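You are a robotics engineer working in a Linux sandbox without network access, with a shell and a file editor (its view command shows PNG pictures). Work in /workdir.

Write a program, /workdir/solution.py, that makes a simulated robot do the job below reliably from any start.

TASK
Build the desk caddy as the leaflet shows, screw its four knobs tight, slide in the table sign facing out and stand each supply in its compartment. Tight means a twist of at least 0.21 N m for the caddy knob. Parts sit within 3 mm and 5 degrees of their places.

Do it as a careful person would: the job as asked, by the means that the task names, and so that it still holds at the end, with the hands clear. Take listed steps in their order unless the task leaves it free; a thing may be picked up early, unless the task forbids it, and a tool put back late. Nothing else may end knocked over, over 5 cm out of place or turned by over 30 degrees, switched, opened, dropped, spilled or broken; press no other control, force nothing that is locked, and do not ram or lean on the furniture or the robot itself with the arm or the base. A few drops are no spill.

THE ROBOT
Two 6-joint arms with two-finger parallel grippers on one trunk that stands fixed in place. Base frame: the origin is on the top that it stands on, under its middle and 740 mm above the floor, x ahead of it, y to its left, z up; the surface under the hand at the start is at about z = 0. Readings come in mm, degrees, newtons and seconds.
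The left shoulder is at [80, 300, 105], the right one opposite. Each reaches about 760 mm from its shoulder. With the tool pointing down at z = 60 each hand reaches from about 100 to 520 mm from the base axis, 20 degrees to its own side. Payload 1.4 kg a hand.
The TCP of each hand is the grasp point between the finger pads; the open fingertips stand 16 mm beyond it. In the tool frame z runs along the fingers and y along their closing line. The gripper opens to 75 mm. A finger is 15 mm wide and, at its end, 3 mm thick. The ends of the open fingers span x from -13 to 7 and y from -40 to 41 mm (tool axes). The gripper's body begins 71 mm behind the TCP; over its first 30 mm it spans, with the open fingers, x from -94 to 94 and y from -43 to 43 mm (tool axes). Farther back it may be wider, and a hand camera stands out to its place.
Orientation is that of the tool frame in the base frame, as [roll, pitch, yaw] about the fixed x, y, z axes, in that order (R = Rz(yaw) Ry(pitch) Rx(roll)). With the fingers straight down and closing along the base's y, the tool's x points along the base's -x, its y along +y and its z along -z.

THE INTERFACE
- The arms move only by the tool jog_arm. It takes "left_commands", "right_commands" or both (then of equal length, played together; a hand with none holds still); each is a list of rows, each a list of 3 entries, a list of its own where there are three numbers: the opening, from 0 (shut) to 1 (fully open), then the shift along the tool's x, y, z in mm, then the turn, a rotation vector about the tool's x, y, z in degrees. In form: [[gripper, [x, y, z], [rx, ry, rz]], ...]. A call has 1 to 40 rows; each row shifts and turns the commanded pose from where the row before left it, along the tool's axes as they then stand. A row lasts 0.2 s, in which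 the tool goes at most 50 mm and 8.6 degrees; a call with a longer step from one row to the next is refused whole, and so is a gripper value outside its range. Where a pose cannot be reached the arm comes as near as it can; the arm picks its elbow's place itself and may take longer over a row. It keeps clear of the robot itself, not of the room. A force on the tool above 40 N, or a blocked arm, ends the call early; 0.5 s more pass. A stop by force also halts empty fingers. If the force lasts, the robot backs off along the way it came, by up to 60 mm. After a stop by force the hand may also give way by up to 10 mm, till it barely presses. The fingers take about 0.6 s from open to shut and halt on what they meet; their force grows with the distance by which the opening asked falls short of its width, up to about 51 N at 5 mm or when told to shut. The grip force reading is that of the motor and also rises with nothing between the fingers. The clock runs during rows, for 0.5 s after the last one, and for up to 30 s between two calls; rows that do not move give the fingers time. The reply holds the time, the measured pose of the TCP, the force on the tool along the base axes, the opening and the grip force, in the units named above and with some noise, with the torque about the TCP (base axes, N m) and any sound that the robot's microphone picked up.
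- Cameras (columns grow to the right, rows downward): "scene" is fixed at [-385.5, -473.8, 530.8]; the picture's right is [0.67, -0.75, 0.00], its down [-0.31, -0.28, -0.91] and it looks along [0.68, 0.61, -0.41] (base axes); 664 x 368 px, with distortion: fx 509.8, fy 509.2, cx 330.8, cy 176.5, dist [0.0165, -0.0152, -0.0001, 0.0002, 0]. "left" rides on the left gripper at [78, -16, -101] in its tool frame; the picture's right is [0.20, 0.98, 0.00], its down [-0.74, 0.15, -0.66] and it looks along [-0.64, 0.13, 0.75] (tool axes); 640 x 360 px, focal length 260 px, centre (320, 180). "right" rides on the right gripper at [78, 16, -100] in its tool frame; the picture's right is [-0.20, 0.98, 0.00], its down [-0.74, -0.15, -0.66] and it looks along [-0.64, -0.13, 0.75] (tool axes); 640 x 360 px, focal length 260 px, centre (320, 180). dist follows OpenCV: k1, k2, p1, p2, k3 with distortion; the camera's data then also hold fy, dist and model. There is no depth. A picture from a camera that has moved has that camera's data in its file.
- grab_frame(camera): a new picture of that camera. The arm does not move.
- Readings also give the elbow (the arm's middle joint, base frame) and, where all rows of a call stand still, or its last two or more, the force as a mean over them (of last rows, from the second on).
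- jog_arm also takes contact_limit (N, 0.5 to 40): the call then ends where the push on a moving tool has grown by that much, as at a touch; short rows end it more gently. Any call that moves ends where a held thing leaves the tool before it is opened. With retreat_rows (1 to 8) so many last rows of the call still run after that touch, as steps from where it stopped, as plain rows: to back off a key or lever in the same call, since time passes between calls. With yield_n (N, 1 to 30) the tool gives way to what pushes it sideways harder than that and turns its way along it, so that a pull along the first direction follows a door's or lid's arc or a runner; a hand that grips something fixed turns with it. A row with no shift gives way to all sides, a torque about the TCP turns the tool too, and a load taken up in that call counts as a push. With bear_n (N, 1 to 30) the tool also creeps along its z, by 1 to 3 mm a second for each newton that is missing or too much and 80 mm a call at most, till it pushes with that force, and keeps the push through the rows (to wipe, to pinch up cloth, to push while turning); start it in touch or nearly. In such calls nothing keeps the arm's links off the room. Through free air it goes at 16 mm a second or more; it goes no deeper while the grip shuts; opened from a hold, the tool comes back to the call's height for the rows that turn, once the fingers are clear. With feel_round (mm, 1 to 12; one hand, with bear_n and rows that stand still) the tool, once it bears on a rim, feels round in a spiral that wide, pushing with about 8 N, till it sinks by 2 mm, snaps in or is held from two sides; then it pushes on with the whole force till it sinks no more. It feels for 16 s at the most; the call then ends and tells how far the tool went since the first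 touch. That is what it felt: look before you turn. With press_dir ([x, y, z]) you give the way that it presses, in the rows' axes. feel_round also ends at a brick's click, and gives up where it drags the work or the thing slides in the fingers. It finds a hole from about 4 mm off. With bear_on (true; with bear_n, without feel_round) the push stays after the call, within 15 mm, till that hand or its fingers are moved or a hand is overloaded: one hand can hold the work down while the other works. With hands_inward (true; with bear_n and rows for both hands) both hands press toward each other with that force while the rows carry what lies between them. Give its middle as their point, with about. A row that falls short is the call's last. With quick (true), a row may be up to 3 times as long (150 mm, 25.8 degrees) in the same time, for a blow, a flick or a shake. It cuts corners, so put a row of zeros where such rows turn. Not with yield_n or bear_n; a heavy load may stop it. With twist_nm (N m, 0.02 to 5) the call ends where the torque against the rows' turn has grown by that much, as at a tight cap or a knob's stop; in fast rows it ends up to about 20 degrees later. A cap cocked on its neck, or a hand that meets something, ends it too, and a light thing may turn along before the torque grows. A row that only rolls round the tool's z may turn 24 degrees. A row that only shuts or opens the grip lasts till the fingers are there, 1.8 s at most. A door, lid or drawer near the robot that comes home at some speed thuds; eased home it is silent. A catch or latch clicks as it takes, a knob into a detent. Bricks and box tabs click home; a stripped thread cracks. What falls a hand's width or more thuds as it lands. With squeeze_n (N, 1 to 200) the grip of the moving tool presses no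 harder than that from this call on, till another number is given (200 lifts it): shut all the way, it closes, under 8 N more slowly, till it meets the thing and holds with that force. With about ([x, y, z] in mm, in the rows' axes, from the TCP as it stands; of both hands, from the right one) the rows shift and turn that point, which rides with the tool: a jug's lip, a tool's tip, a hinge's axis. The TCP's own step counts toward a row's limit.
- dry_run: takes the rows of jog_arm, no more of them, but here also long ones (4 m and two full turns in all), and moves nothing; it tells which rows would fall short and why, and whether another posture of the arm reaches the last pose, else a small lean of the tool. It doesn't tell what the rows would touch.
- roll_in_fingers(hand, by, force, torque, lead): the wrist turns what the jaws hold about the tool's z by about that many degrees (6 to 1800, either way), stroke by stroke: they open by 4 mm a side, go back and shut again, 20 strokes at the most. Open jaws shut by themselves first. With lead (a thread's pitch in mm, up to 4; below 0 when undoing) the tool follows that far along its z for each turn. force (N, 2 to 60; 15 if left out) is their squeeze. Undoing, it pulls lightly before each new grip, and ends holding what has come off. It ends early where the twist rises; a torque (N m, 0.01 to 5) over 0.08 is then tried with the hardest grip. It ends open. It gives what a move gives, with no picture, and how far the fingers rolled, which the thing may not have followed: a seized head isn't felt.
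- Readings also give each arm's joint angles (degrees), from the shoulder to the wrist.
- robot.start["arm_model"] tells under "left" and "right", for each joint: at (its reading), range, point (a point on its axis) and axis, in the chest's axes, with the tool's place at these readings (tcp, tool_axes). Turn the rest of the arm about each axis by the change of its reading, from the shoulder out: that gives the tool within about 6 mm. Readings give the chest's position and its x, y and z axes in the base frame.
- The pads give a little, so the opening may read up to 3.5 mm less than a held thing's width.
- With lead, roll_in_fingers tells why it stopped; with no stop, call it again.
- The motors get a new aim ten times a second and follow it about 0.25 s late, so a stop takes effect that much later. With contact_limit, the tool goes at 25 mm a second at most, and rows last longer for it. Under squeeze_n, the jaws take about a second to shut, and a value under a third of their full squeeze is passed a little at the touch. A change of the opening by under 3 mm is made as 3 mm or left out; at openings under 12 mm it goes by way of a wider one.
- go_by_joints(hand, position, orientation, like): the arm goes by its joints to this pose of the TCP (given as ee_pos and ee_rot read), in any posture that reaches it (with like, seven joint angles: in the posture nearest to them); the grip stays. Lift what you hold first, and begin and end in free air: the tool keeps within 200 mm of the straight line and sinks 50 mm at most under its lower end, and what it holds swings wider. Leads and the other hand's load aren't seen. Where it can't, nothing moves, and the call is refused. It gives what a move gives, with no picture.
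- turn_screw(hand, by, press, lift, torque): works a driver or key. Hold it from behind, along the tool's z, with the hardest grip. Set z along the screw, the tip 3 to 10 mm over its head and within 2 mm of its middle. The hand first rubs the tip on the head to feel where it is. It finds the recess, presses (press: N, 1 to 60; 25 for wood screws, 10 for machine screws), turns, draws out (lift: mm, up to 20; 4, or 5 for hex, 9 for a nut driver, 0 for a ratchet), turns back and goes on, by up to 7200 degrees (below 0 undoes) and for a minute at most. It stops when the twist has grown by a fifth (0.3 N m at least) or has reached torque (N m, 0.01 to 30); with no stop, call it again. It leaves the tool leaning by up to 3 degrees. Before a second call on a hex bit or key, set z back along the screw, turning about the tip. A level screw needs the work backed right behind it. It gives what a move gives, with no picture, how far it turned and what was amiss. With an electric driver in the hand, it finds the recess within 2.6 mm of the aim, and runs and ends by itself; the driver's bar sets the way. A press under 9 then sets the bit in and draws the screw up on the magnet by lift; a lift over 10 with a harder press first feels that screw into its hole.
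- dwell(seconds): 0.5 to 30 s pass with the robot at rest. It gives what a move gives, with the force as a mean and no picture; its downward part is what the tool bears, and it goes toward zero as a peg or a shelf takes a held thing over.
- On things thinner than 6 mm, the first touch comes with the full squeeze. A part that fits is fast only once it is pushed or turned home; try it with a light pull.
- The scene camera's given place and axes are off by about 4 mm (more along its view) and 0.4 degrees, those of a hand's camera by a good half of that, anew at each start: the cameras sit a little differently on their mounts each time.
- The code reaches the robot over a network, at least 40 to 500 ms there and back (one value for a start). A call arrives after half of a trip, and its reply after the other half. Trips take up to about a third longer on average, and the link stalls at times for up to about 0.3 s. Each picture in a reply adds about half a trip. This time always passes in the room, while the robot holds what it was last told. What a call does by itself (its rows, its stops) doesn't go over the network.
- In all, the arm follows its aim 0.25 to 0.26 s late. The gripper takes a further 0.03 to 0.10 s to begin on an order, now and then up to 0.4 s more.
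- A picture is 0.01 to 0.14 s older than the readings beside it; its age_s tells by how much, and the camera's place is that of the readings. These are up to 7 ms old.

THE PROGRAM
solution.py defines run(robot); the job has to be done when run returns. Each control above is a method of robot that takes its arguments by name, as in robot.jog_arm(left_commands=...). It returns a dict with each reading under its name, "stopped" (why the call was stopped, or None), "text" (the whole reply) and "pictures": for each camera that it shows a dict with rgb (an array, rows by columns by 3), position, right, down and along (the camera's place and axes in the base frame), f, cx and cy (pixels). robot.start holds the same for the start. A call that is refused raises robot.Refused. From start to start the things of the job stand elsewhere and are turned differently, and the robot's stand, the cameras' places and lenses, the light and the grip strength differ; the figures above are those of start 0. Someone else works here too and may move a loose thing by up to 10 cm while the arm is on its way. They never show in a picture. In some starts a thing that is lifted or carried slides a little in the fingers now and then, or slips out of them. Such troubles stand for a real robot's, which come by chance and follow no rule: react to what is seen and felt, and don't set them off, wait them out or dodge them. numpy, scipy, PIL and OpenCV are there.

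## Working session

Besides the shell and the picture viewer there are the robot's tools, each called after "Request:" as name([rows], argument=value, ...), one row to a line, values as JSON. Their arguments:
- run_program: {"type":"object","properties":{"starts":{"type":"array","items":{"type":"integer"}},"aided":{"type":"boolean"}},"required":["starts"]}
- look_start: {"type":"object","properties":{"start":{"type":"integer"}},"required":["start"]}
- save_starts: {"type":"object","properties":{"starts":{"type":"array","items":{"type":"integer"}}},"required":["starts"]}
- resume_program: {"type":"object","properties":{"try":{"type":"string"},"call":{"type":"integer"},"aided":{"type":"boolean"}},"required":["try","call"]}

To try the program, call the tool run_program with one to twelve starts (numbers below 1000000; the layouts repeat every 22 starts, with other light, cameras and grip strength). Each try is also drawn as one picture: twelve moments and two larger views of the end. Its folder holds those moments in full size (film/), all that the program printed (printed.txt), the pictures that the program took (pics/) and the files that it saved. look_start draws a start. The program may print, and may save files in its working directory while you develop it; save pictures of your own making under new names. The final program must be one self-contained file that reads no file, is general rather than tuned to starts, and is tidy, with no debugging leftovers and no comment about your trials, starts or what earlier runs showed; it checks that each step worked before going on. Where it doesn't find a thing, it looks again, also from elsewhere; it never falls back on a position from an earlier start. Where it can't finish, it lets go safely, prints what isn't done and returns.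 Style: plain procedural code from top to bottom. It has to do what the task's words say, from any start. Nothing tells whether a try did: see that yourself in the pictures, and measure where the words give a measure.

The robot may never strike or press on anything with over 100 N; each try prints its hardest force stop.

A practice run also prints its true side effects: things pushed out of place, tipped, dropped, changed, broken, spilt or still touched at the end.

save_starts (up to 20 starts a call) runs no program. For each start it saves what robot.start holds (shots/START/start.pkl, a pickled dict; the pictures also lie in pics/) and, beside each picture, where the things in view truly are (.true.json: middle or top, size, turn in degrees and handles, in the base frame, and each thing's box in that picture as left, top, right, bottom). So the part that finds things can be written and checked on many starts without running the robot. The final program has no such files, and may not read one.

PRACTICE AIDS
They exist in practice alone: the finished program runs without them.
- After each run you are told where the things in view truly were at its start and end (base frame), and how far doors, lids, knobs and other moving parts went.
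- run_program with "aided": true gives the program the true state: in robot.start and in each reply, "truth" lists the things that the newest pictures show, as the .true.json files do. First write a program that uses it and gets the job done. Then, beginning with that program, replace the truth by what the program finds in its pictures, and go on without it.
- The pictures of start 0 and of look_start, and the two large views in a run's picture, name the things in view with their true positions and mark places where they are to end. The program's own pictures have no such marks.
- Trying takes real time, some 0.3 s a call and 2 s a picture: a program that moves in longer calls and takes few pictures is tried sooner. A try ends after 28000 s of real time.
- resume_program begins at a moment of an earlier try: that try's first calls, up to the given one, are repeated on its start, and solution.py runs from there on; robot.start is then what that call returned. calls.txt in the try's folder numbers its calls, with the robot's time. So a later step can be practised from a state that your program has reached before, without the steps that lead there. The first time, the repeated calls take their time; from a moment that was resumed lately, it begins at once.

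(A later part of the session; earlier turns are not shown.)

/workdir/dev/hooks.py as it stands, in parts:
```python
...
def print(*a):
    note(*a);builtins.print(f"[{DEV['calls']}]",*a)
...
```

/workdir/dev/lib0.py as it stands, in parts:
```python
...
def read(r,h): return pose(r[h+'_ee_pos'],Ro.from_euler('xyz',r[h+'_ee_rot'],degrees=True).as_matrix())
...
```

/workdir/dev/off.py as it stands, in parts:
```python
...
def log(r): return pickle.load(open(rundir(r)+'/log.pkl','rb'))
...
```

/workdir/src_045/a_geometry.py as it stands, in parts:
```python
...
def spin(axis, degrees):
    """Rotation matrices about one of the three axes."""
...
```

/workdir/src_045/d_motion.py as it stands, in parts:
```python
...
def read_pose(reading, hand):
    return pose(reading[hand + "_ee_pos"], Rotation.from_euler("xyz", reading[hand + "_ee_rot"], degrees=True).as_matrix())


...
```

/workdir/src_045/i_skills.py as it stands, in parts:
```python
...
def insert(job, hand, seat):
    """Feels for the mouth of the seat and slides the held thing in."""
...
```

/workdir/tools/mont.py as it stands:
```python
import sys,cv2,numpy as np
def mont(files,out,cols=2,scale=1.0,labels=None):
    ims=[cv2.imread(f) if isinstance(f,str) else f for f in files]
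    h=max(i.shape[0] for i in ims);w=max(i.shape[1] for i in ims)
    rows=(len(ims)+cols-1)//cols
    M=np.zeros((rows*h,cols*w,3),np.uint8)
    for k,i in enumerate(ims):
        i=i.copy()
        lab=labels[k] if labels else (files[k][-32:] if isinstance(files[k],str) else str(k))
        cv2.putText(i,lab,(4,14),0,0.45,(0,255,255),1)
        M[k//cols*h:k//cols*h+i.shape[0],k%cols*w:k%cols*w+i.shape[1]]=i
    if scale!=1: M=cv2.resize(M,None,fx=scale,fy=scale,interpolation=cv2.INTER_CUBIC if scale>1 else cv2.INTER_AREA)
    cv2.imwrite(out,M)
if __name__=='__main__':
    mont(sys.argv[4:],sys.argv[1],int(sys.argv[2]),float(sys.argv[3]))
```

```bash
cd /workdir && cat dev/u9.py; for s in 331 336 339 340 344 347 351; do echo == $s; grep "locate caddy" runs/045_start$s/notes.txt | awk '{gsub(/[\[\]]/," "); if($5>0.5 && ($12>6||$12<-6)) printf "%s:%s(%s,%s) ", $1,$12,$7,$8} END{print ""}'; done
```

```text
import re,sys,glob,numpy as np
for d in sorted(glob.glob('/workdir/runs/'+sys.argv[1]+'*')):
    L=open(d+'/notes.txt').read().split('\n');print(d[-12:])
    for i,l in enumerate(L):
        if 'PULLED' in l:
            T=[];j=i-1
            while 'turn 3.5' in L[j]: m=re.search(r'False (\S+) \[(.*?)\] \S+ (\S+)',L[j]);T.insert(0,(float(m[1]),float(m[2].split(',')[2]),float(m[3])));j-=1
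            loc=[x for x in L[i:i+6] if 'locate caddy' in x];y=[float(re.findall(r'(\S+)\s*\]$',x)[0]) for x in loc if float(x.split()[4])>.4][:1]
            T=np.array(T);print('  ',l.split()[0][1:],'n',len(T),'tw',' '.join(f'{x*100:.0f}' for x in T[:,0]),'| F',' '.join(f'{x:.0f}' for x in T[::4,1]),'| z',T[0,2],T[-1,2],'idle',l.split()[-1],'spin',y)
== 331
1125:-28.84(19.14,-35.75) 
== 336
573:-10.81(-12.81,-5.07) 
== 339
1014:-27.48(-35.43,-21.52) 1046:-18.86(-22.51,-16.84) 1206:-26.46(17.35,-32.65) 
== 340
821:-12.31(-15.33,-8.34) 1088:-9.59(-7.94,12.53) 
== 344
918:-15.15(19.45,11.45) 949:-26.73(32.27,18.41) 
== 347
744:-8.16(7.98,2.64) 770:-6.15(7.63,6.39) 1003:-32.03(-13.68,39.94) 1057:-32.69(-23.73,44.22) 1112:-31.44(-16.6,29.19) 1314:-29.08(-36.32,-15.52) 1347:-8.99(-14.02,-4.32) 
== 351
673:-6.55(5.61,1.12) 748:-14.8(15.36,7.62) 846:-7.46(5.01,-9.31) 
```

```bash
cd /workdir && cat dev/u10.py; python3 dev/u10.py 045_start347 976 1001 right | cut -c1-170;  python3 dev/u10.py 045_start339 988 1012 left | cut -c1-170
```

```text
exec(open('/workdir/dev/off.py').read())
# u10.py RUN a b hand: drives with forces
r=sys.argv[1];a,b=int(sys.argv[2]),int(sys.argv[3]);h=sys.argv[4]
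for l in log(r):
    if l[0]=='call' and a<=l[1]<=b and l[2]=='jog_arm':
        d=l[4];R=l[3][h+'_commands'];print(l[1],len(R),np.sum([x[1] for x in R],0).round(1),np.sum([x[2] for x in R],0).round(1),'z',d[h+'_ee_pos'][2],'yaw',d[h+'_ee_rot'][2],d[h+'_wrist_force'],d[h+'_moment'][2],d[h+'_gripper_width'],(d.get('stopped') or '')[:18],l[3].get('twist_nm',''))
976 18 [ 5.3 -4.6 -1. ] [  1.7  -1.4 119.3] z 96.8 yaw -114.3 [1.2, 1.3, 0.5] -0.07 26.4 stopped in row 11  0.12
977 1 [-3.3  1.9 -0.1] [-0.6  0.5  0.1] z 96.4 yaw -114.2 [-3.7, -3.7, -0.2] -0.02 26.4  
978 9 [-0.5 -0.3 -7.3] [  0.2  -0.3 -69.5] z 99.6 yaw -45.0 [4.0, 3.3, 1.3] -0.07 55.4  
980 2 [ 3.7  5.4 -1.9] [-0.7  0.1  1.5] z 100.4 yaw -45.5 [2.4, 2.5, -0.2] 0.02 55.4  
981 2 [ -0.1 -10.5  -5.5] [ 2.4 -0.1  0.2] z 104.4 yaw -45.8 [-1.0, 0.1, -1.3] 0.04 55.4  
982 2 [-6.   6.8  6.6] [-1.4 -0.9 -0.6] z 101.9 yaw -45.6 [1.6, 1.5, 0.8] -0.09 55.4  
983 6 [0. 0. 0.] [0. 0. 0.] z 102.1 yaw -45.5 [3.8, 3.1, 1.1] -0.03 26.2  
984 3 [-0.4  1.5 17.8] [-1.1  0.  -0. ] z 101.0 yaw -45.5 [4.2, 4.4, 11.3] -0.06 26.2  
985 2 [-0.1  0.3  3.7] [-0. -0.  0.] z 100.7 yaw -45.5 [0.1, 0.2, 10.9] -0.05 26.2  
986 2 [-0.1  0.3  4.1] [-0. -0.  0.] z 100.4 yaw -45.5 [2.2, 4.1, 14.2] -0.05 26.2  
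987 3 [ 2.4 -1.5 -3.8] [0.2 0.  3.9] z 100.4 yaw -48.1 [-4.5, -3.2, 6.0] 0.14 26.2  
988 3 [-1.4  2.3 13. ] [-0.2  0.  -0.2] z 99.8 yaw -48.5 [-0.1, 3.1, 18.7] 0.0 26.2  
989 3 [ 1.3 -1.8 -3.8] [0.2 0.  3.7] z 99.5 yaw -51.1 [-4.0, -0.3, 14.5] 0.06 26.2  
990 3 [0.1 0.  0.2] [0.  0.  3.5] z 99.4 yaw -54.2 [-4.0, -1.6, 13.3] 0.12 26.2  
991 3 [0.2 0.  0.2] [0.  0.  3.5] z 99.2 yaw -57.7 [-2.7, -1.6, 10.6] 0.19 26.2  
992 2 [-0.2  2.2  8.3] [-0.2  0.  -0.1] z 98.8 yaw -58.1 [-1.5, 2.2, 19.0] 0.16 26.2  
993 3 [ 0.4 -1.9 -3.8] [0.2 0.  3.6] z 98.8 yaw -61.4 [-2.6, -1.3, 15.0] 0.16 26.2  
994 3 [ 0.3 -0.   0.2] [0.  0.1 3.5] z 98.4 yaw -64.6 [-3.3, -3.0, 14.4] 0.18 26.4  
995 3 [ 0.3 -0.1  0.2] [0.1 0.1 3.5] z 98.2 yaw -68.1 [-2.5, 0.0, 15.7] 0.19 26.4  
996 3 [ 0.4 -0.1  0.2] [0.1 0.1 3.5] z 98.4 yaw -71.7 [-2.7, -2.2, 14.6] 0.19 26.4  
997 3 [ 0.4 -0.1  0.1] [0.1 0.1 3.5] z 97.9 yaw -75.2 [-1.9, -2.0, 14.2] 0.22 26.4  
998 3 [ 0.4 -0.2  0.1] [0.1 0.1 3.5] z 97.9 yaw -78.9 [-1.7, -1.0, 13.9] 0.24 26.4  
999 3 [ 0.4 -0.2  0.1] [0.1 0.1 3.5] z 97.7 yaw -81.3 [-2.8, -2.6, 14.1] 0.37 26.4  
1000 3 [ 0.2 -0.   0.2] [0.  0.  3.5] z 97.9 yaw -84.3 [-3.1, -2.2, 13.5] 0.37 26.4  
1001 3 [ -3.2  -2.1 -39.9] [ 0.7 -0.9 -4.7] z 104.0 yaw -83.2 [-4.1, -4.6, -4.9] -0.03 26.2  
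989 3 [ 4.2 -1.3  3.3] [0.2 0.8 4.2] z 96.2 yaw -39.0 [-0.4, 0.5, 1.4] 0.06 55.5  
990 6 [0. 0. 0.] [0. 0. 0.] z 96.1 yaw -39.0 [-0.5, -1.8, 2.1] 0.06 26.4  
991 3 [-0.9  0.4  8.9] [-0.  -0.  -0.3] z 95.7 yaw -38.9 [1.0, 2.3, 11.7] -0.03 26.4  
992 33 [13.6 -9.2 -3.4] [  2.5   1.3 223.9] z 95.9 yaw -61.3 [-0.5, 1.8, 0.4] -0.08 26.4 stopped in row 4 ( 0.12
993 1 [-2.6 -5.2  0.3] [ 0.2 -1.  -0.1] z 95.6 yaw -61.3 [-2.5, -1.2, -0.4] -0.04 26.4  
994 7 [1.3 7.3 0.4] [ -1.1   0.4 -22.6] z 95.4 yaw -38.4 [1.6, -0.7, -0.2] -0.01 55.5  
996 6 [0. 0. 0.] [0. 0. 0.] z 95.0 yaw -38.4 [2.0, 1.4, 1.0] -0.06 26.7  
997 3 [ 0.1 -2.1 13.6] [ 0.2 -0.   0.4] z 94.2 yaw -38.5 [0.5, 2.4, 14.4] -0.06 26.7  
998 3 [ 1.  -4.4 -4. ] [ 1.  -0.   4.1] z 94.5 yaw -41.1 [-1.2, -0.5, 10.0] 0.22 26.7  
999 2 [0.4 5.  8.9] [-0.9  0.1 -0.1] z 93.8 yaw -41.1 [-2.2, 0.4, 18.3] 0.09 26.7  
1000 3 [-0.1 -4.7 -3.9] [ 0.9 -0.1  3.6] z 93.8 yaw -44.6 [-1.4, -1.8, 13.6] 0.18 26.7  
1001 3 [ 0.2 -0.   0.1] [0.  0.  3.5] z 93.4 yaw -47.5 [-3.3, -2.0, 11.6] 0.27 26.7  
1002 2 [1.2 4.9 7.2] [-0.9  0.2 -0.1] z 93.1 yaw -47.8 [-1.3, 2.3, 19.9] 0.15 26.7  
1003 3 [-0.8 -4.7 -3.8] [ 0.9 -0.2  3.6] z 93.4 yaw -50.7 [-2.7, -0.3, 16.4] 0.2 26.7  
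1004 3 [ 0.2 -0.1  0.1] [0.  0.  3.5] z 93.1 yaw -53.9 [-3.5, -1.9, 14.5] 0.34 26.7  
1005 3 [ 0.2 -0.1  0.1] [0.  0.  3.5] z 93.1 yaw -57.1 [-3.5, -0.9, 14.8] 0.36 26.7  
1006 3 [ 0.2 -0.1  0.1] [0.  0.  3.5] z 92.6 yaw -61.0 [-3.8, -1.3, 14.1] 0.33 26.7  
1007 3 [ 0.2 -0.1  0.1] [0.  0.  3.5] z 92.8 yaw -64.4 [-2.7, 1.2, 15.4] 0.22 26.7  
1008 3 [ 0.2 -0.1  0.1] [0.  0.  3.5] z 92.6 yaw -68.2 [-2.4, -0.8, 15.1] 0.24 26.7  
1009 3 [ 0.2 -0.1  0.1] [0.  0.  3.5] z 92.6 yaw -71.1 [-3.7, -2.2, 14.3] 0.36 27.0  
1010 3 [ 0.2 -0.1  0.1] [0.  0.  3.5] z 92.5 yaw -75.1 [-1.3, -1.3, 13.0] 0.28 27.0  
1011 3 [ 0.2 -0.2  0.1] [0.  0.  3.5] z 92.6 yaw -78.1 [-0.4, 0.8, 13.2] 0.29 27.0  
1012 2 [ -0.3   2.1 -22.9] [-0.1  0.  -3.9] z 94.5 yaw -77.7 [-0.9, -0.9, -4.7] -0.17 27.0  
```

```bash
cd /workdir && cat > dev/w2.py <<'EOF'
exec(open('/workdir/dev/off.py').read())
import re,glob
np.set_printoptions(precision=2,suppress=True,linewidth=200)
rows=[]
for d in sorted(sum([glob.glob('/workdir/runs/'+a+'*') for a in sys.argv[1:]],[])):
    r=d.split('/')[-1];N=open(d+'/notes.txt').read().split('\n') if os.path.exists(d+'/log.pkl') else []
    if not N: continue
    L=log(r);C={l[1]:l for l in L if l[0]=='call'};V=[l for l in L if l[0]=='view']
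    for i,l in enumerate(N):
        if 'PULLED' not in l: continue
        calls=[];j=i-1
        while 'turn 3.5' in N[j]: calls.insert(0,int(N[j][1:].split()[0]));j-=1
        loc=[x for x in N[i:i+6] if 'locate caddy' in x];y=[float(re.findall(r'(\S+)\s*\]$',x)[0]) for x in loc if float(x.split()[4])>.4][:1]
        v=[x for x in V if x[1]<calls[0]][-1][2];hand=v['hand'];c0=v['things'][0]['pose'][:3,3];k=v['tool'][:3,3]
        R=[C[c][4] for c in calls];tw=np.array([x[hand+'_moment'][2] for x in R])
        if tw.max()<0.2 or not y: continue
        out=[]
        for n,x in enumerate(R):
            F=np.array(x[hand+'_wrist_force']);M=np.array(x[hand+'_moment'])
            inw=(c0-k)*[1,1,0];inw/=np.linalg.norm(inw);inw=spin(Z,y[0]*(n+1)/len(R))@inw;side=np.cross([0,0,1],inw)
            T=read_pose(x,hand);ang=np.degrees(np.arccos(abs(T[:3,Y]@inw)))
            out.append((-M@side,-M@-inw,-F@inw,-F@side,F[2],ang))
        o=np.array(out)[len(out)//3:].mean(0)
        print(r[4:],calls[-1],hand[0],'n',len(R),'spin %5.1f'%y[0],'tw %.2f'%tw[len(tw)//3:].mean(),'Min %5.2f Mside %5.2f Fin %4.1f Fside %4.1f Fz %4.1f ang %2.0f'%tuple(o),'total in %5.2f'%(o[0]+.092*o[2]))
EOF
sed -i '1a import os' dev/w2.py; python3 dev/w2.py 044 045 | sort -k7 -n | cut -c1-150
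```

```text
start313 957 r n 12 spin -33.6 tw 0.24 Min -0.59 Mside  0.24 Fin  2.0 Fside -1.9 Fz 12.0 ang 49 total in -0.40
start347 1054 r n 12 spin -32.7 tw 0.33 Min -0.73 Mside -0.35 Fin  3.8 Fside  0.9 Fz 15.9 ang 20 total in -0.38
start325 838 r n 12 spin -32.1 tw 0.19 Min -0.63 Mside  0.08 Fin  3.0 Fside -0.3 Fz 11.7 ang 28 total in -0.35
start347 1000 r n 12 spin -32.0 tw 0.24 Min -0.69 Mside  0.16 Fin  3.1 Fside -0.5 Fz 14.4 ang 28 total in -0.41
start313 1155 r n 12 spin -31.6 tw 0.37 Min -0.24 Mside  0.56 Fin  1.2 Fside -4.2 Fz 11.4 ang 79 total in -0.13
start347 1108 r n 12 spin -31.4 tw 0.39 Min -0.28 Mside -0.49 Fin  3.5 Fside  3.1 Fz 17.6 ang 57 total in  0.04
start347 1311 r n 12 spin -29.1 tw 0.23 Min -0.61 Mside  0.24 Fin  2.7 Fside -0.8 Fz 13.5 ang 36 total in -0.36
start331 1122 r n 12 spin -28.8 tw 0.35 Min -0.15 Mside  0.26 Fin  0.5 Fside -1.8 Fz 13.4 ang 54 total in -0.10
start339 1011 l n 12 spin -27.5 tw 0.30 Min -0.48 Mside  0.22 Fin  1.7 Fside -2.2 Fz 14.3 ang 44 total in -0.32
start344 946 r n 12 spin -26.7 tw 0.29 Min -0.66 Mside  0.10 Fin  2.9 Fside -2.5 Fz 16.1 ang 25 total in -0.40
start339 1202 l n 12 spin -26.5 tw 0.35 Min -0.10 Mside  0.70 Fin -1.9 Fside -3.2 Fz 16.0 ang 88 total in -0.27
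start326 1526 l n 12 spin -26.0 tw 0.30 Min -0.29 Mside  0.34 Fin  1.3 Fside -2.0 Fz 13.3 ang 59 total in -0.16
start313 987 r n 12 spin -24.0 tw 0.22 Min -0.75 Mside -0.20 Fin  4.2 Fside -0.5 Fz 13.6 ang  7 total in -0.37
start339 1042 l n 11 spin -18.9 tw 0.33 Min -0.60 Mside -0.16 Fin  3.8 Fside -1.7 Fz 16.4 ang  6 total in -0.24
start311 1706 l n 12 spin -16.1 tw 0.33 Min  0.03 Mside  0.40 Fin -1.0 Fside -1.9 Fz 13.5 ang 83 total in -0.06
start344 915 r n 12 spin -15.2 tw 0.30 Min -0.30 Mside  0.36 Fin  0.5 Fside -4.0 Fz 14.8 ang 64 total in -0.26
start351 744 l n 12 spin -14.8 tw 0.35 Min  0.13 Mside  0.33 Fin -2.7 Fside -3.0 Fz 13.2 ang 65 total in -0.11
start325 865 r n 7 spin -13.5 tw 0.29 Min -0.67 Mside -0.08 Fin  3.8 Fside  1.2 Fz 11.2 ang 20 total in -0.32
start340 817 r n 10 spin -12.3 tw 0.36 Min  0.25 Mside  0.43 Fin -3.9 Fside -1.9 Fz 14.6 ang 62 total in -0.11
start328 666 r n 9 spin -10.1 tw 0.36 Min  0.22 Mside  0.33 Fin -3.5 Fside -2.6 Fz 12.7 ang 58 total in -0.10
start340 1084 r n 7 spin  -9.6 tw 0.38 Min -0.27 Mside  0.12 Fin  2.6 Fside -2.4 Fz 13.2 ang 17 total in -0.03
start326 1549 l n 7 spin  -9.5 tw 0.36 Min -0.41 Mside  0.27 Fin  1.5 Fside -1.8 Fz 13.9 ang 44 total in -0.27
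start347 1343 r n 12 spin  -9.0 tw 0.33 Min -0.75 Mside  0.00 Fin  3.1 Fside -1.3 Fz 16.0 ang 22 total in -0.47
start328 1191 r n 6 spin  -7.2 tw 0.30 Min -0.18 Mside -0.03 Fin  3.5 Fside -3.6 Fz 11.3 ang 16 total in  0.14
start311 1745 l n 10 spin  -7.0 tw 0.34 Min -0.24 Mside -0.31 Fin  3.3 Fside  1.9 Fz 14.1 ang 47 total in  0.06
start311 718 l n 10 spin  -7.0 tw 0.35 Min  0.42 Mside  0.16 Fin -4.4 Fside  0.0 Fz 11.7 ang 29 total in  0.02
start331 1144 r n 5 spin  -4.5 tw 0.36 Min -0.27 Mside  0.10 Fin  2.4 Fside -3.8 Fz 16.1 ang 18 total in -0.06
start331 766 r n 6 spin  -3.6 tw 0.36 Min  0.22 Mside  0.20 Fin -4.5 Fside -0.1 Fz 14.4 ang 41 total in -0.19
start326 703 l n 5 spin  -3.3 tw 0.37 Min  0.36 Mside  0.27 Fin -3.1 Fside -2.2 Fz  9.4 ang 51 total in  0.07
start340 704 r n 5 spin  -3.2 tw 0.36 Min -0.05 Mside -0.14 Fin  1.1 Fside  0.6 Fz 13.4 ang  9 total in  0.05
start344 972 r n 9 spin  -2.9 tw 0.30 Min -0.66 Mside  0.01 Fin  3.6 Fside -3.4 Fz 17.3 ang  9 total in -0.33
start339 1333 l n 4 spin  -2.6 tw 0.39 Min  0.52 Mside  0.11 Fin -4.9 Fside -0.8 Fz 11.5 ang 17 total in  0.07
start336 964 l n 5 spin  -2.5 tw 0.41 Min  0.43 Mside  0.18 Fin -3.9 Fside -2.9 Fz 12.2 ang 48 total in  0.07
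start327 1053 l n 5 spin  -2.4 tw 0.36 Min  0.27 Mside -0.09 Fin -3.7 Fside  0.5 Fz  9.6 ang  6 total in -0.07
start327 946 l n 3 spin  -2.4 tw 0.41 Min  0.30 Mside  0.19 Fin -0.7 Fside -2.7 Fz  8.0 ang 66 total in  0.23
start351 887 l n 7 spin  -2.3 tw 0.33 Min -0.29 Mside -0.08 Fin  5.2 Fside -0.7 Fz 13.2 ang 25 total in  0.19
start313 805 l n 7 spin  -2.2 tw 0.32 Min -0.49 Mside -0.10 Fin  4.2 Fside -0.8 Fz 10.2 ang  6 total in -0.11
start311 821 l n 4 spin  -2.1 tw 0.42 Min  0.48 Mside -0.32 Fin -2.8 Fside  1.7 Fz  8.9 ang 18 total in  0.23
start344 774 r n 10 spin  -2.0 tw 0.31 Min  0.48 Mside  0.31 Fin -4.4 Fside -0.5 Fz 13.6 ang 28 total in  0.08
start336 733 l n 4 spin  -1.8 tw 0.38 Min -0.36 Mside -0.25 Fin  2.7 Fside  3.1 Fz 13.8 ang 63 total in -0.12
start326 822 l n 5 spin  -1.6 tw 0.34 Min  0.44 Mside -0.19 Fin -3.8 Fside  2.1 Fz 10.0 ang 11 total in  0.09
start327 846 l n 5 spin  -1.6 tw 0.37 Min -0.04 Mside -0.31 Fin  0.1 Fside  3.5 Fz 10.2 ang 76 total in -0.02
start328 899 r n 5 spin  -1.6 tw 0.36 Min -0.02 Mside -0.33 Fin -0.9 Fside  4.0 Fz  8.9 ang 69 total in -0.10
start336 633 l n 2 spin  -1.6 tw 0.36 Min -0.16 Mside  0.48 Fin  0.9 Fside -1.1 Fz 10.6 ang 58 total in -0.08
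start327 1389 l n 3 spin  -1.5 tw 0.38 Min  0.07 Mside -0.02 Fin  2.2 Fside -2.5 Fz  8.1 ang 29 total in  0.27
start313 1009 r n 4 spin  -1.4 tw 0.32 Min -0.64 Mside -0.33 Fin  4.6 Fside  0.6 Fz 12.2 ang 24 total in -0.21
start347 821 r n 5 spin  -1.3 tw 0.35 Min -0.70 Mside -0.27 Fin  2.9 Fside  1.9 Fz 12.8 ang 11 total in -0.43
start331 865 r n 4 spin  -1.2 tw 0.40 Min  0.28 Mside -0.19 Fin -3.8 Fside  2.2 Fz 13.0 ang 13 total in -0.06
start328 1010 r n 5 spin  -1.0 tw 0.36 Min  0.26 Mside -0.08 Fin -4.4 Fside  0.5 Fz  8.2 ang  4 total in -0.15
start313 668 r n 6 spin  -0.9 tw 0.41 Min -0.41 Mside -0.40 Fin  3.8 Fside  0.9 Fz 10.5 ang 26 total in -0.06
start331 972 r n 8 spin  -0.9 tw 0.35 Min -0.11 Mside -0.21 Fin  3.4 Fside  3.4 Fz 15.4 ang 80 total in  0.20
start339 891 l n 8 spin  -0.8 tw 0.34 Min -0.13 Mside -0.51 Fin  2.8 Fside  3.4 Fz 13.9 ang 82 total in  0.13
start344 1139 r n 9 spin  -0.8 tw 0.34 Min  0.16 Mside -0.61 Fin  1.1 Fside  4.6 Fz 14.8 ang 78 total in  0.26
start344 1279 r n 6 spin  -0.7 tw 0.36 Min  0.58 Mside -0.01 Fin -4.9 Fside  1.9 Fz 12.7 ang  6 total in  0.13
start347 1478 r n 4 spin  -0.7 tw 0.39 Min -0.11 Mside  0.59 Fin -0.7 Fside -4.7 Fz 12.3 ang 79 total in -0.18
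start351 1023 l n 8 spin  -0.7 tw 0.34 Min  0.43 Mside  0.16 Fin -5.1 Fside  0.3 Fz 13.9 ang 25 total in -0.04
start325 1180 r n 6 spin  -0.6 tw 0.36 Min -0.07 Mside  0.38 Fin -0.2 Fside -4.6 Fz  7.4 ang 86 total in -0.09
start311 1190 l n 6 spin  -0.5 tw 0.34 Min -0.23 Mside -0.22 Fin  4.2 Fside  1.1 Fz 12.1 ang 45 total in  0.15
start351 624 l n 6 spin  -0.5 tw 0.38 Min -0.00 Mside -0.56 Fin  1.1 Fside  3.3 Fz 13.9 ang 77 total in  0.10
start336 847 l n 9 spin  -0.2 tw 0.36 Min  0.39 Mside -0.29 Fin -2.7 Fside  4.4 Fz 13.5 ang 33 total in  0.14
start325 662 r n 4 spin  -0.1 tw 0.36 Min -0.36 Mside -0.34 Fin  1.6 Fside  3.2 Fz  6.0 ang 45 total in -0.21
start340 932 l n 4 spin   0.2 tw 0.40 Min -0.22 Mside -0.14 Fin  4.7 Fside  2.7 Fz 12.4 ang 56 total in  0.21
start325 1053 r n 5 spin   0.3 tw 0.38 Min -0.03 Mside  0.05 Fin -0.2 Fside -0.1 Fz  8.9 ang 13 total in -0.05
start326 1084 l n 2 spin   0.4 tw 0.34 Min -0.09 Mside -0.20 Fin -0.6 Fside  3.4 Fz  9.1 ang 73 total in -0.15
```

```bash
cd /workdir; ls; wc -l src/*; diff -r src src_045 && echo same
```

```text
dev
pics
runs
shots
solution.py
src
src_037
src_039
src_044
src_045
src_bak1
src_bak_032
start0
tools
v
   150 src/a_geometry.py
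   104 src/b_models.py
   112 src/bb_kinds.py
   230 src/c_vision.py
   367 src/d_motion.py
   334 src/e_looking.py
    77 src/f_survey.py
   186 src/g_finding.py
   279 src/h_planning.py
   385 src/i_skills.py
    98 src/z_main.py
  2322 total
same
```

```bash
cd /workdir; cat src/i_skills.py
```

```text
# ---------------------------------------------------------------- taking and letting go

AT_GRASP = [2.2, 2.2, 2.2, 2, 2, 2.5]


def shows(job, view, thing, span):
    """Fits a standing thing to this view, looking wider if need be; tells whether it is there."""
    return locate(job, view, thing, span, 6) or locate(job, view, thing, 48, 3)


def see(job, view, thing, span=6):
    if not shows(job, view, thing, span):
        thing["state"] = "lost"
        raise RuntimeError(f"the {thing['name']} is not where it was")


def see_held(job, view):
    thing = job["held"][view["hand"]]
    if not locate_in_hand(job, view, thing):
        raise RuntimeError(f"the {thing['name']} does not sit in the fingers as it should")


def reach_round(job, hand, thing, grasp, part):
    """Brings the open fingers to this grasp, guided by the camera; gives up if the thing stands otherwise than planned."""
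    planned, lags = thing["pose"], []
    before = backed_off(job, hand, planned @ grasp, part["standoff"])
    short = inv(planned) @ backed_off(job, hand, planned @ grasp, SHORT)
    job["opening"][hand] = part["thickness"] + WAY_IN
    travel(job, hand, joints_to_reach(job, hand, before))
    for attempt in range(8):
        view = look(job, hand)
        see(job, view, thing, 6 if attempt else 28)
        at = thing["pose"] @ grasp
        if not is_near(planned, thing["pose"], 10):
            move_straight(job, hand, before)
            return False
        way = joints_to_reach(job, hand, np.array([thing["pose"] @ short, at, drawn_up(job, hand, at, thing)]))
        if not attempt and not would_follow(job, hand, way):
            job["failed at"][hand].append(way[1])
            return False
        miss = offset(thing["pose"] @ short, view["tool"])
        note("reach miss", miss)
        if (np.abs(miss) < np.array([1.8, 1.5, 4, 1.3, 1.3, 1.3]) * (1 + attempt / 8)).all():
            move_straight(job, hand, at @ inv(view["tool"]) @ true_pose(job, hand, job["aim"][hand]), 8, 3)
            if settle(job, hand, at, AT_GRASP):
                return True
            break
        approach(job, hand, thing["pose"] @ short, lags, -8 * at[:3, Z])
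    raise RuntimeError(f"the hand does not settle over the {thing['name']}")


def shut_on(job, hand, thickness, squeeze=200):
    """Shuts the fingers; tells whether they hold something of this thickness."""
    set_opening(job, hand, 0, rest=6, squeeze_n=squeeze)
    width = job["reading"][hand + "_gripper_width"]
    note("width", width, thickness)
    return max(1.2, thickness - 4) < width < thickness + 2.5


def take(job, hand, thing, grasp):
    """Picks up a standing thing, unless the hand has it already; tells whether it stood and is held as planned."""
    if job["held"][hand]:
        return True
    if not reach_round(job, hand, thing, grasp, thing):
        return False
    view = look(job, hand)
    locate(job, view, thing)
    note("at grasp", offset(thing["pose"] @ grasp, view["tool"]))
    if not shut_on(job, hand, thing["thickness"] + askew(thing, grasp) / 6, 10 if askew(thing, grasp) > 3 else thing["squeeze"]):
        raise RuntimeError(f"the fingers missed the {thing['name']}")
    grip = flat_grip(flattened(thing, grasp), inv(thing["pose"]) @ view["tool"])
    thing.update({"state": "held", "grip": grip, "flat grip": grip, "fits": [], "taken at": thing["pose"], "tries": 0})
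    job["held"][hand] = thing
    start = true_pose(job, hand, job["aim"][hand])
    move_straight(job, hand, eased(job, hand, raised(start, LIFT), start[Z, 3], -1), 8)
    move_straight(job, hand, drawn_up(job, hand, start, thing), 8, squeeze_n=thing["squeeze"])
    see_held(job, look(job, hand))
    return is_near(grip, thing["grip"], 8)


def note_sag(job, hand):
    """Notes how far the free hand hangs under its aim."""
    job["sag"] = -held_up(job, hand)


def open_up(job, hand, thickness):
    """Takes the push off and opens the fingers a little."""
    carry_on(job, hand, [0, 0, held_up(job, hand) + job["sag"]])
    set_opening(job, hand, thickness + WAY_OUT, rest=3)


def let_go(job, hand):
    thing = job["held"][hand]
    open_up(job, hand, thing["thickness"])
    job["held"][hand], thing["state"] = None, "lost"
    carry_on(job, hand, [0, 0, 45], mm=12)


def set_down(job, hand, spot):
    """Stands the held thing on the table, or back in its rack."""
    thing, lags = job["held"][hand], []
    travel(job, hand, joints_to_reach(job, hand, raised(spot, 40) @ inv(thing["grip"])))
    for _ in range(3):
        see_held(job, look(job, hand))
        approach(job, hand, raised(spot, 12 + 6 * thing["rack"]) @ inv(thing["grip"]), lags, [0, 0, 10])
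    note_sag(job, hand)
    if not thing["rack"]:
        carry_on(job, hand, [0, 0, -5 - (true_pose(job, hand) @ thing["grip"])[Z, 3]], mm=4)
    elif not slide_down(job, hand, inv(job["caddy"]["pose"]) @ spot, 18, 0, 5):
        raise RuntimeError(f"the {thing['name']} does not go back into its rack")
    let_go(job, hand)
    thing.update(state="loose", pose=spot, rest=thing["rests"][0])
    see(job, look(job, hand), thing, 12)


def relay(job, hand, thing, grasp, spot):
    if take(job, hand, thing, grasp):
        set_down(job, hand, spot)


def slide_caddy(job, hand, part, grasp, goal):
    """Slides and turns the caddy on the table by one of its parts."""
    caddy = job["caddy"]
    if not reach_round(job, hand, caddy, grasp, part):
        return
    note_sag(job, hand)
    shut_on(job, hand, part["thickness"])
    path, aim = slide_path(caddy["pose"], goal), true_pose(job, hand, job["aim"][hand])
    drive(job, hand, joints_to_reach(job, hand, path @ inv(caddy["pose"]) @ aim))
    caddy["pose"] = levelled(true_pose(job, hand) @ inv(grasp), np.eye(4))
    open_up(job, hand, part["thickness"])
    carry_on(job, hand, [0, 0, 50], mm=12)
    see(job, look(job, hand), caddy, 16)


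# ---------------------------------------------------------------- putting things into the caddy

SEARCH = [(0, 0), (0, 0), (0, 0.8), (0, -0.8), (0.8, 0), (-0.8, 0), (0.8, 1.4), (-0.8, -1.4)]


def from_seat(job, hand, seat, q=None):
    """How far the held thing is from its seat in the caddy, along and about the seat's axes."""
    return offset(job["caddy"]["pose"] @ seat, true_pose(job, hand, q) @ job["held"][hand]["grip"])


def line_up(job, hand, place, lags):
    """Brings the held thing to this place over the caddy, guided by the camera."""
    thing, caddy = job["held"][hand], job["caddy"]
    for attempt in range(10):
        approach(job, hand, caddy["pose"] @ place @ inv(thing["grip"]), lags, [0, 0, 10])
        view = look(job, hand)
        see(job, view, caddy)
        see_held(job, view)
        miss = from_seat(job, hand, place)
        note("line up miss", miss)
        if (np.abs(miss) < np.array([0.9, 0.8, 2.5, 0.9, 0.9, 0.7 if has_heading(thing) else 9]) * (1 + attempt / 6)).all():
            return note_sag(job, hand)
    raise RuntimeError(f"the {thing['name']} does not settle over its seat")


def lower_to(job, hand, seat, height):
    """Leads the held thing toward this height over its seat; tells how high it has come to rest."""
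    carry_on(job, hand, [0, 0, height - from_seat(job, hand, seat, job["aim"][hand])[Z] + job["sag"]], mm=4)
    note("lower", height, from_seat(job, hand, seat), job["reading"][hand + "_wrist_force"])
    return from_seat(job, hand, seat)[Z]


def jiggle(job, hand, seat, size):
    """Shifts and turns the held thing a little each way, to free it from an edge."""
    frame, start = job["caddy"]["pose"] @ seat, true_pose(job, hand, job["aim"][hand])
    steps = size * np.array([(1, 0, 0), (0, 1, 0.4), (-1, 0, 0), (0, -1, -0.4), (0.7, 0.7, -0.4), (-0.7, -0.7, 0.4), (0.3, 0.3, 0), (0, 0, 0)])
    drive(job, hand, joints_to_reach(job, hand, np.array([frame @ upright(x, y, 0, yaw) @ inv(frame) @ start for x, y, yaw in steps])))
    note("jiggle", from_seat(job, hand, seat))
    return from_seat(job, hand, seat)[Z]


def slide_down(job, hand, seat, start, end, slack):
    """Leads the held thing down between two heights, freeing it where it catches; tells whether it got there."""
    for height in np.linspace(start, end, int((start - end) / 9) + 2)[1:]:
        reached = lower_to(job, hand, seat, height - 3 * (height == end))
        allowed = height + (slack if height == end else max(slack, 3.5))
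        for size in (1.3, 2.5, 4):
            if reached > allowed:
                reached = jiggle(job, hand, seat, size)
        if reached > allowed:
            return False
    return True


def enter_level(job, hand, seat, lags, _):
    entry = job["held"][hand]["entry"]
    line_up(job, hand, raised(seat, entry + 3), lags)
    return lower_to(job, hand, seat, entry - 7) < entry - 3.5


def enter_by_corner(job, hand, seat, lags, end):
    """Dips one corner of a plate into its groove, pushes it home there and brings the other corner down."""
    plate = job["held"][hand]
    half, mouth = plate["model"]["bounds"][1][X], raised(seat, plate["entry"])

    def place(x, y, z, slant, yaw):
        tilt = end * slant * np.degrees(np.arcsin(4 / half))
        return mouth @ pose([end * (half + x), y, z], spin(Z, yaw) @ spin(Y, tilt)) @ pose([-end * half, 0, 0])

    def lead(*keys):
        """Leads the plate through these places; tells the heights of its two corners over the mouth."""
        places = [place(*k) for a, b in zip(keys, keys[1:]) for k in np.linspace(a, b, int(np.abs(np.subtract(a, b)).max() / 1.5) + 3)[1:]]
        tools = job["caddy"]["pose"] @ np.array(places) @ inv(plate["grip"])
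        drive(job, hand, joints_to_reach(job, hand, tools) + usual_lag(lags))
        corners = apply(inv(job["caddy"]["pose"] @ mouth) @ true_pose(job, hand) @ plate["grip"], np.outer([end, -end], [half, 0, 0]))
        note("corners", corners[0, X] * end - half, corners[:, Y], corners[:, Z], job["reading"][hand + "_wrist_force"])
        return corners[:, Z]

    over, dipped, level = (-1.8, 0, 3, 1, 0), (-1.8, 0, -5.5, 1, 0), (2.5, 0, -6, 0, 0)
    line_up(job, hand, place(*over), lags)
    if lead(over, dipped)[0] > -3 and lead(dipped, (-1.8, 3, -5.5, 1, 0), (-1.8, -3, -5.5, 1, 0), dipped)[0] > -3:
        return False
    if lead(dipped, (3, 0, -6, 1, 0), level).max() > -3:
        lead(level, (2.5, 0, -6, 0, 2.2), (2.5, 0, -6, 0, -2.2), level)
    return lead(level, (0, 0, -9, 0, 0)).max() < -3.5


def insert(job, hand, seat):
    """Feels for the mouth of the seat and slides the held thing in."""
    thing, lags = job["held"][hand], []
    for attempt, (x, y) in enumerate(SEARCH):
        enter = enter_by_corner if thing["rack"] else enter_level
        if (enter(job, hand, seat @ upright(x, y), lags, (-1) ** attempt)
                and slide_down(job, hand, seat, thing["entry"] - 9, thing["release"], thing["slack"] + 0.4 * attempt)):
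            return
        lower_to(job, hand, seat, thing["entry"] + 12)
    raise RuntimeError(f"the {thing['name']} does not go in")


def is_seated(job, view, thing, place):
    """Tells whether the view shows the thing at this place in the caddy."""
    expected = job["caddy"]["pose"] @ place
    bodies = [dict(thing, pose=expected)] + scene(job, view, dict(thing, pose=expected))[1:]
    share = fit(view, bodies, [1, 1, 4, 1, 1, 1 if has_heading(thing) else 1e-3], stages=ROUGH_TO_FINE[1:])
    miss = offset(expected, bodies[0]["pose"])
    note("seated", thing["name"], share, colour_share(view, bodies), miss)
    return share > 0.3 and colour_match(view, bodies, share) > 0.3 and np.abs(miss).max() < 4.5


def check_seated(job, hand, thing, place):
    """Looks whether the thing that was let go sits at this place in the caddy, also from other sides."""
    view = look(job, hand)
    for _ in range(3):
        if shows(job, view, job["caddy"], 12) and is_seated(job, view, thing, place):
            return
        view, = look_over(job, hand, apply(job["caddy"]["pose"], CADDY_OUTLINE), 1, [view]) or [view]
    raise RuntimeError(f"the {thing['name']} does not sit in its seat")


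def build_in(job, thing, seat, state):
    thing.update(state=state, seat=seat)
    job["caddy"]["model"] = joined([(BASE, np.eye(4))] + [(t["model"], t["seat"]) for t in job["things"] if is_in(t)])


def build(job, hand, thing, grasp, seat):
    """Takes a thing, puts it into its seat and checks that it is there."""
    caddy, threaded = job["caddy"], bool(thing["swing"])
    if not take(job, hand, thing, grasp):
        return
    travel(job, hand, joints_to_reach(job, hand, caddy["pose"] @ raised(seat, waiting_height(job, thing)) @ inv(thing["grip"])))
    planned, grip = caddy["pose"], thing["grip"]
    view = look(job, hand)
    see(job, view, caddy, 16)
    see_held(job, view)
    if not (is_near(planned, caddy["pose"], 15) and is_near(grip, thing["grip"], 8)):
        return
    checkpoint(job, "over the seat " + thing["name"])
    thing["tries"] += 1
    move_straight(job, hand, caddy["pose"] @ raised(seat, thing["entry"] + 16) @ inv(thing["grip"]), 15)
    (start_thread if threaded else insert)(job, hand, seat)
    let_go(job, hand)
    check_seated(job, hand, thing, raised(seat, THREAD * threaded))
    build_in(job, thing, seat, "started" if threaded else "built")


# ---------------------------------------------------------------- screwing the knobs

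THREAD, PULL, FREE_TURNS, MOST_TURNS = 6.0, 11, 5.6, 9
IDLE_TWIST, SNUG, TIGHT, JAMMED = 0.08, 0.12, 0.33, 0.4
AT_KNOB = [2.2, 2.2, 1.5, 2, 2, 4]


def twist_on(job, hand):
    return job["reading"][hand + "_moment"][Z]


def press_on(job, hand, force):
    """Presses down with about this force: enough to keep the caddy put, too little to slide the fingers down the knob."""
    for _ in range(3):
        missing = force - job["reading"][hand + "_wrist_force"][Z]
        if missing > 2.5:
            carry_on(job, hand, [0, 0, -min(missing, 12)], mm=8)


def turn_round(job, hand, middle, degrees, step, sink=0, **options):
    """Turns the aim clockwise round this point of the tool; tells whether the twist that was asked for ended that."""
    start = raised(true_pose(job, hand, job["aim"][hand]), -sink)
    axis, turns = pose(apply(start, middle)), np.linspace(0, -degrees, int(degrees / step + 1.99))[0 if sink else 1:]
    path = joints_to_reach(job, hand, axis @ pose(R=spin(Z, turns)) @ inv(axis) @ start)
    grown = drive(job, hand, path[np.minimum.accumulate(may_take(hand, path, job["reading"][hand + "_gripper_width"], 2))], **options)
    note("turn", degrees, grown, twist_on(job, hand), job["reading"][hand + "_wrist_force"], job["reading"][hand + "_gripper_width"], (inv(job["caddy"]["pose"]) @ true_pose(job, hand))[Z, 3] - RIM - 0.6)
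    return grown


def comes_along(job, hand, seat):
    """Pulls lightly at the held knob; tells whether the caddy rises with it, or at least is not seen to stay."""
    caddy, knob = job["caddy"], job["held"][hand]
    for pull in (PULL, 2 * PULL):
        lower_to(job, hand, seat, THREAD + pull)
        view, fits = look(job, hand), []
        for rise in (0, pull / 2):
            seen = dict(caddy, pose=raised(caddy["pose"], rise))
            share = fit(view, [seen] + scene(job, view, caddy)[1:], [4, 4, 8, 3, 3, 3])
            fits.append((share, offset(seen["pose"] @ seat, knob["pose"])[Z]))
        note("pull", np.array(fits).ravel())
        if max(fits)[0] < 0.45 or max(fits)[1] < THREAD + pull / 2:
            return True
    return False


def start_thread(job, hand, seat):
    """Sets the knob on its stud, gives it a first turn and tries whether the thread has caught."""
    knob = job["held"][hand]
    line_up(job, hand, raised(seat, knob["entry"] + 4), [])
    lower_to(job, hand, seat, THREAD - 4)
    jiggle(job, hand, seat, 1.8)
    knob.update(state="threaded", seat=seat, turned=-knob["swing"][-1], idle=[IDLE_TWIST], pulls=0)
    turn_round(job, hand, knob["grip"][:3, 3], -knob["swing"][-1], STROKE_STEP)
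    if not comes_along(job, hand, seat):
        knob["state"] = "held"
        raise RuntimeError("the knob's thread has not caught")
    lower_to(job, hand, seat, THREAD - 1)


def pull_tight(job, hand, knob):
    """Turns a snug knob on in small steps; returns the highest twist beyond that of idle turning."""
    twists, idle = [], max(IDLE_TWIST, np.median(knob["idle"]))
    while len(twists) < 12 and max(twists, default=0) < TIGHT:
        press_on(job, hand, min(15 + 2 * knob["pulls"], 19))
        turn_round(job, hand, np.zeros(3), 3.5, 1.8)
        twists.append(twist_on(job, hand) - idle)
    note("PULLED", np.array(twists), idle)
    knob["pulls"] += max(twists) > SNUG
    return max(twists)


def tighten(job, hand, knob, grasps):
    """Turns a knob through these grasps, stroke by stroke, till it is snug, and then pulls it tight."""
    caddy, stroke, snug = job["caddy"], STROKE_STEP * (len(grasps) - 1), knob["pulls"] > 0
    if not reach_round(job, hand, caddy, grasps[0], knob):
        return
    while settle(job, hand, caddy["pose"] @ grasps[0], AT_KNOB):
        if knob["turned"] > MOST_TURNS * 360:
            raise RuntimeError("the knob does not come tight")
        if not shut_on(job, hand, knob["thickness"]):
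            build_in(job, knob, None, "lost")
            raise RuntimeError("the knob is not on its stud")
        start, twist = true_pose(job, hand, job["aim"][hand]), 0
        if snug:
            twist = pull_tight(job, hand, knob)
            snug = twist > SNUG
        elif knob["turned"] + stroke < FREE_TURNS * 360:
            snug = turn_round(job, hand, np.zeros(3), stroke, 3 * STROKE_STEP, 4, quick=True, twist_nm=JAMMED)
            knob["idle"].append(twist_on(job, hand))
        else:
            press_on(job, hand, 11)
            snug = turn_round(job, hand, np.zeros(3), stroke, STROKE_STEP, twist_nm=SNUG)
        angle = wrap(yaw_of(start @ inv(true_pose(job, hand))) - 150) + 150
        knob["turned"] += max(30, angle)
        move_straight(job, hand, turned(start, -angle), 12, 8, rest=0)
        job["opening"][hand] = knob["thickness"] + WAY_IN + 8
        if twist > max(TIGHT - 0.03 * max(knob["pulls"] - 2, 0), 0.26):
            knob["state"] = "built"
            drive(job, hand, [], rest=3)
            break
        back = np.r_[[angle] * 3, np.linspace(angle, 0, int(abs(angle) / 22) + 2)]
        drive(job, hand, joints_to_reach(job, hand, raised(turned(start, -back), 1)), quick=True)
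        see(job, look(job, hand), caddy, 12)
    carry_on(job, hand, [0, 0, 45], mm=12)
    see(job, look(job, hand), caddy, 12)
```

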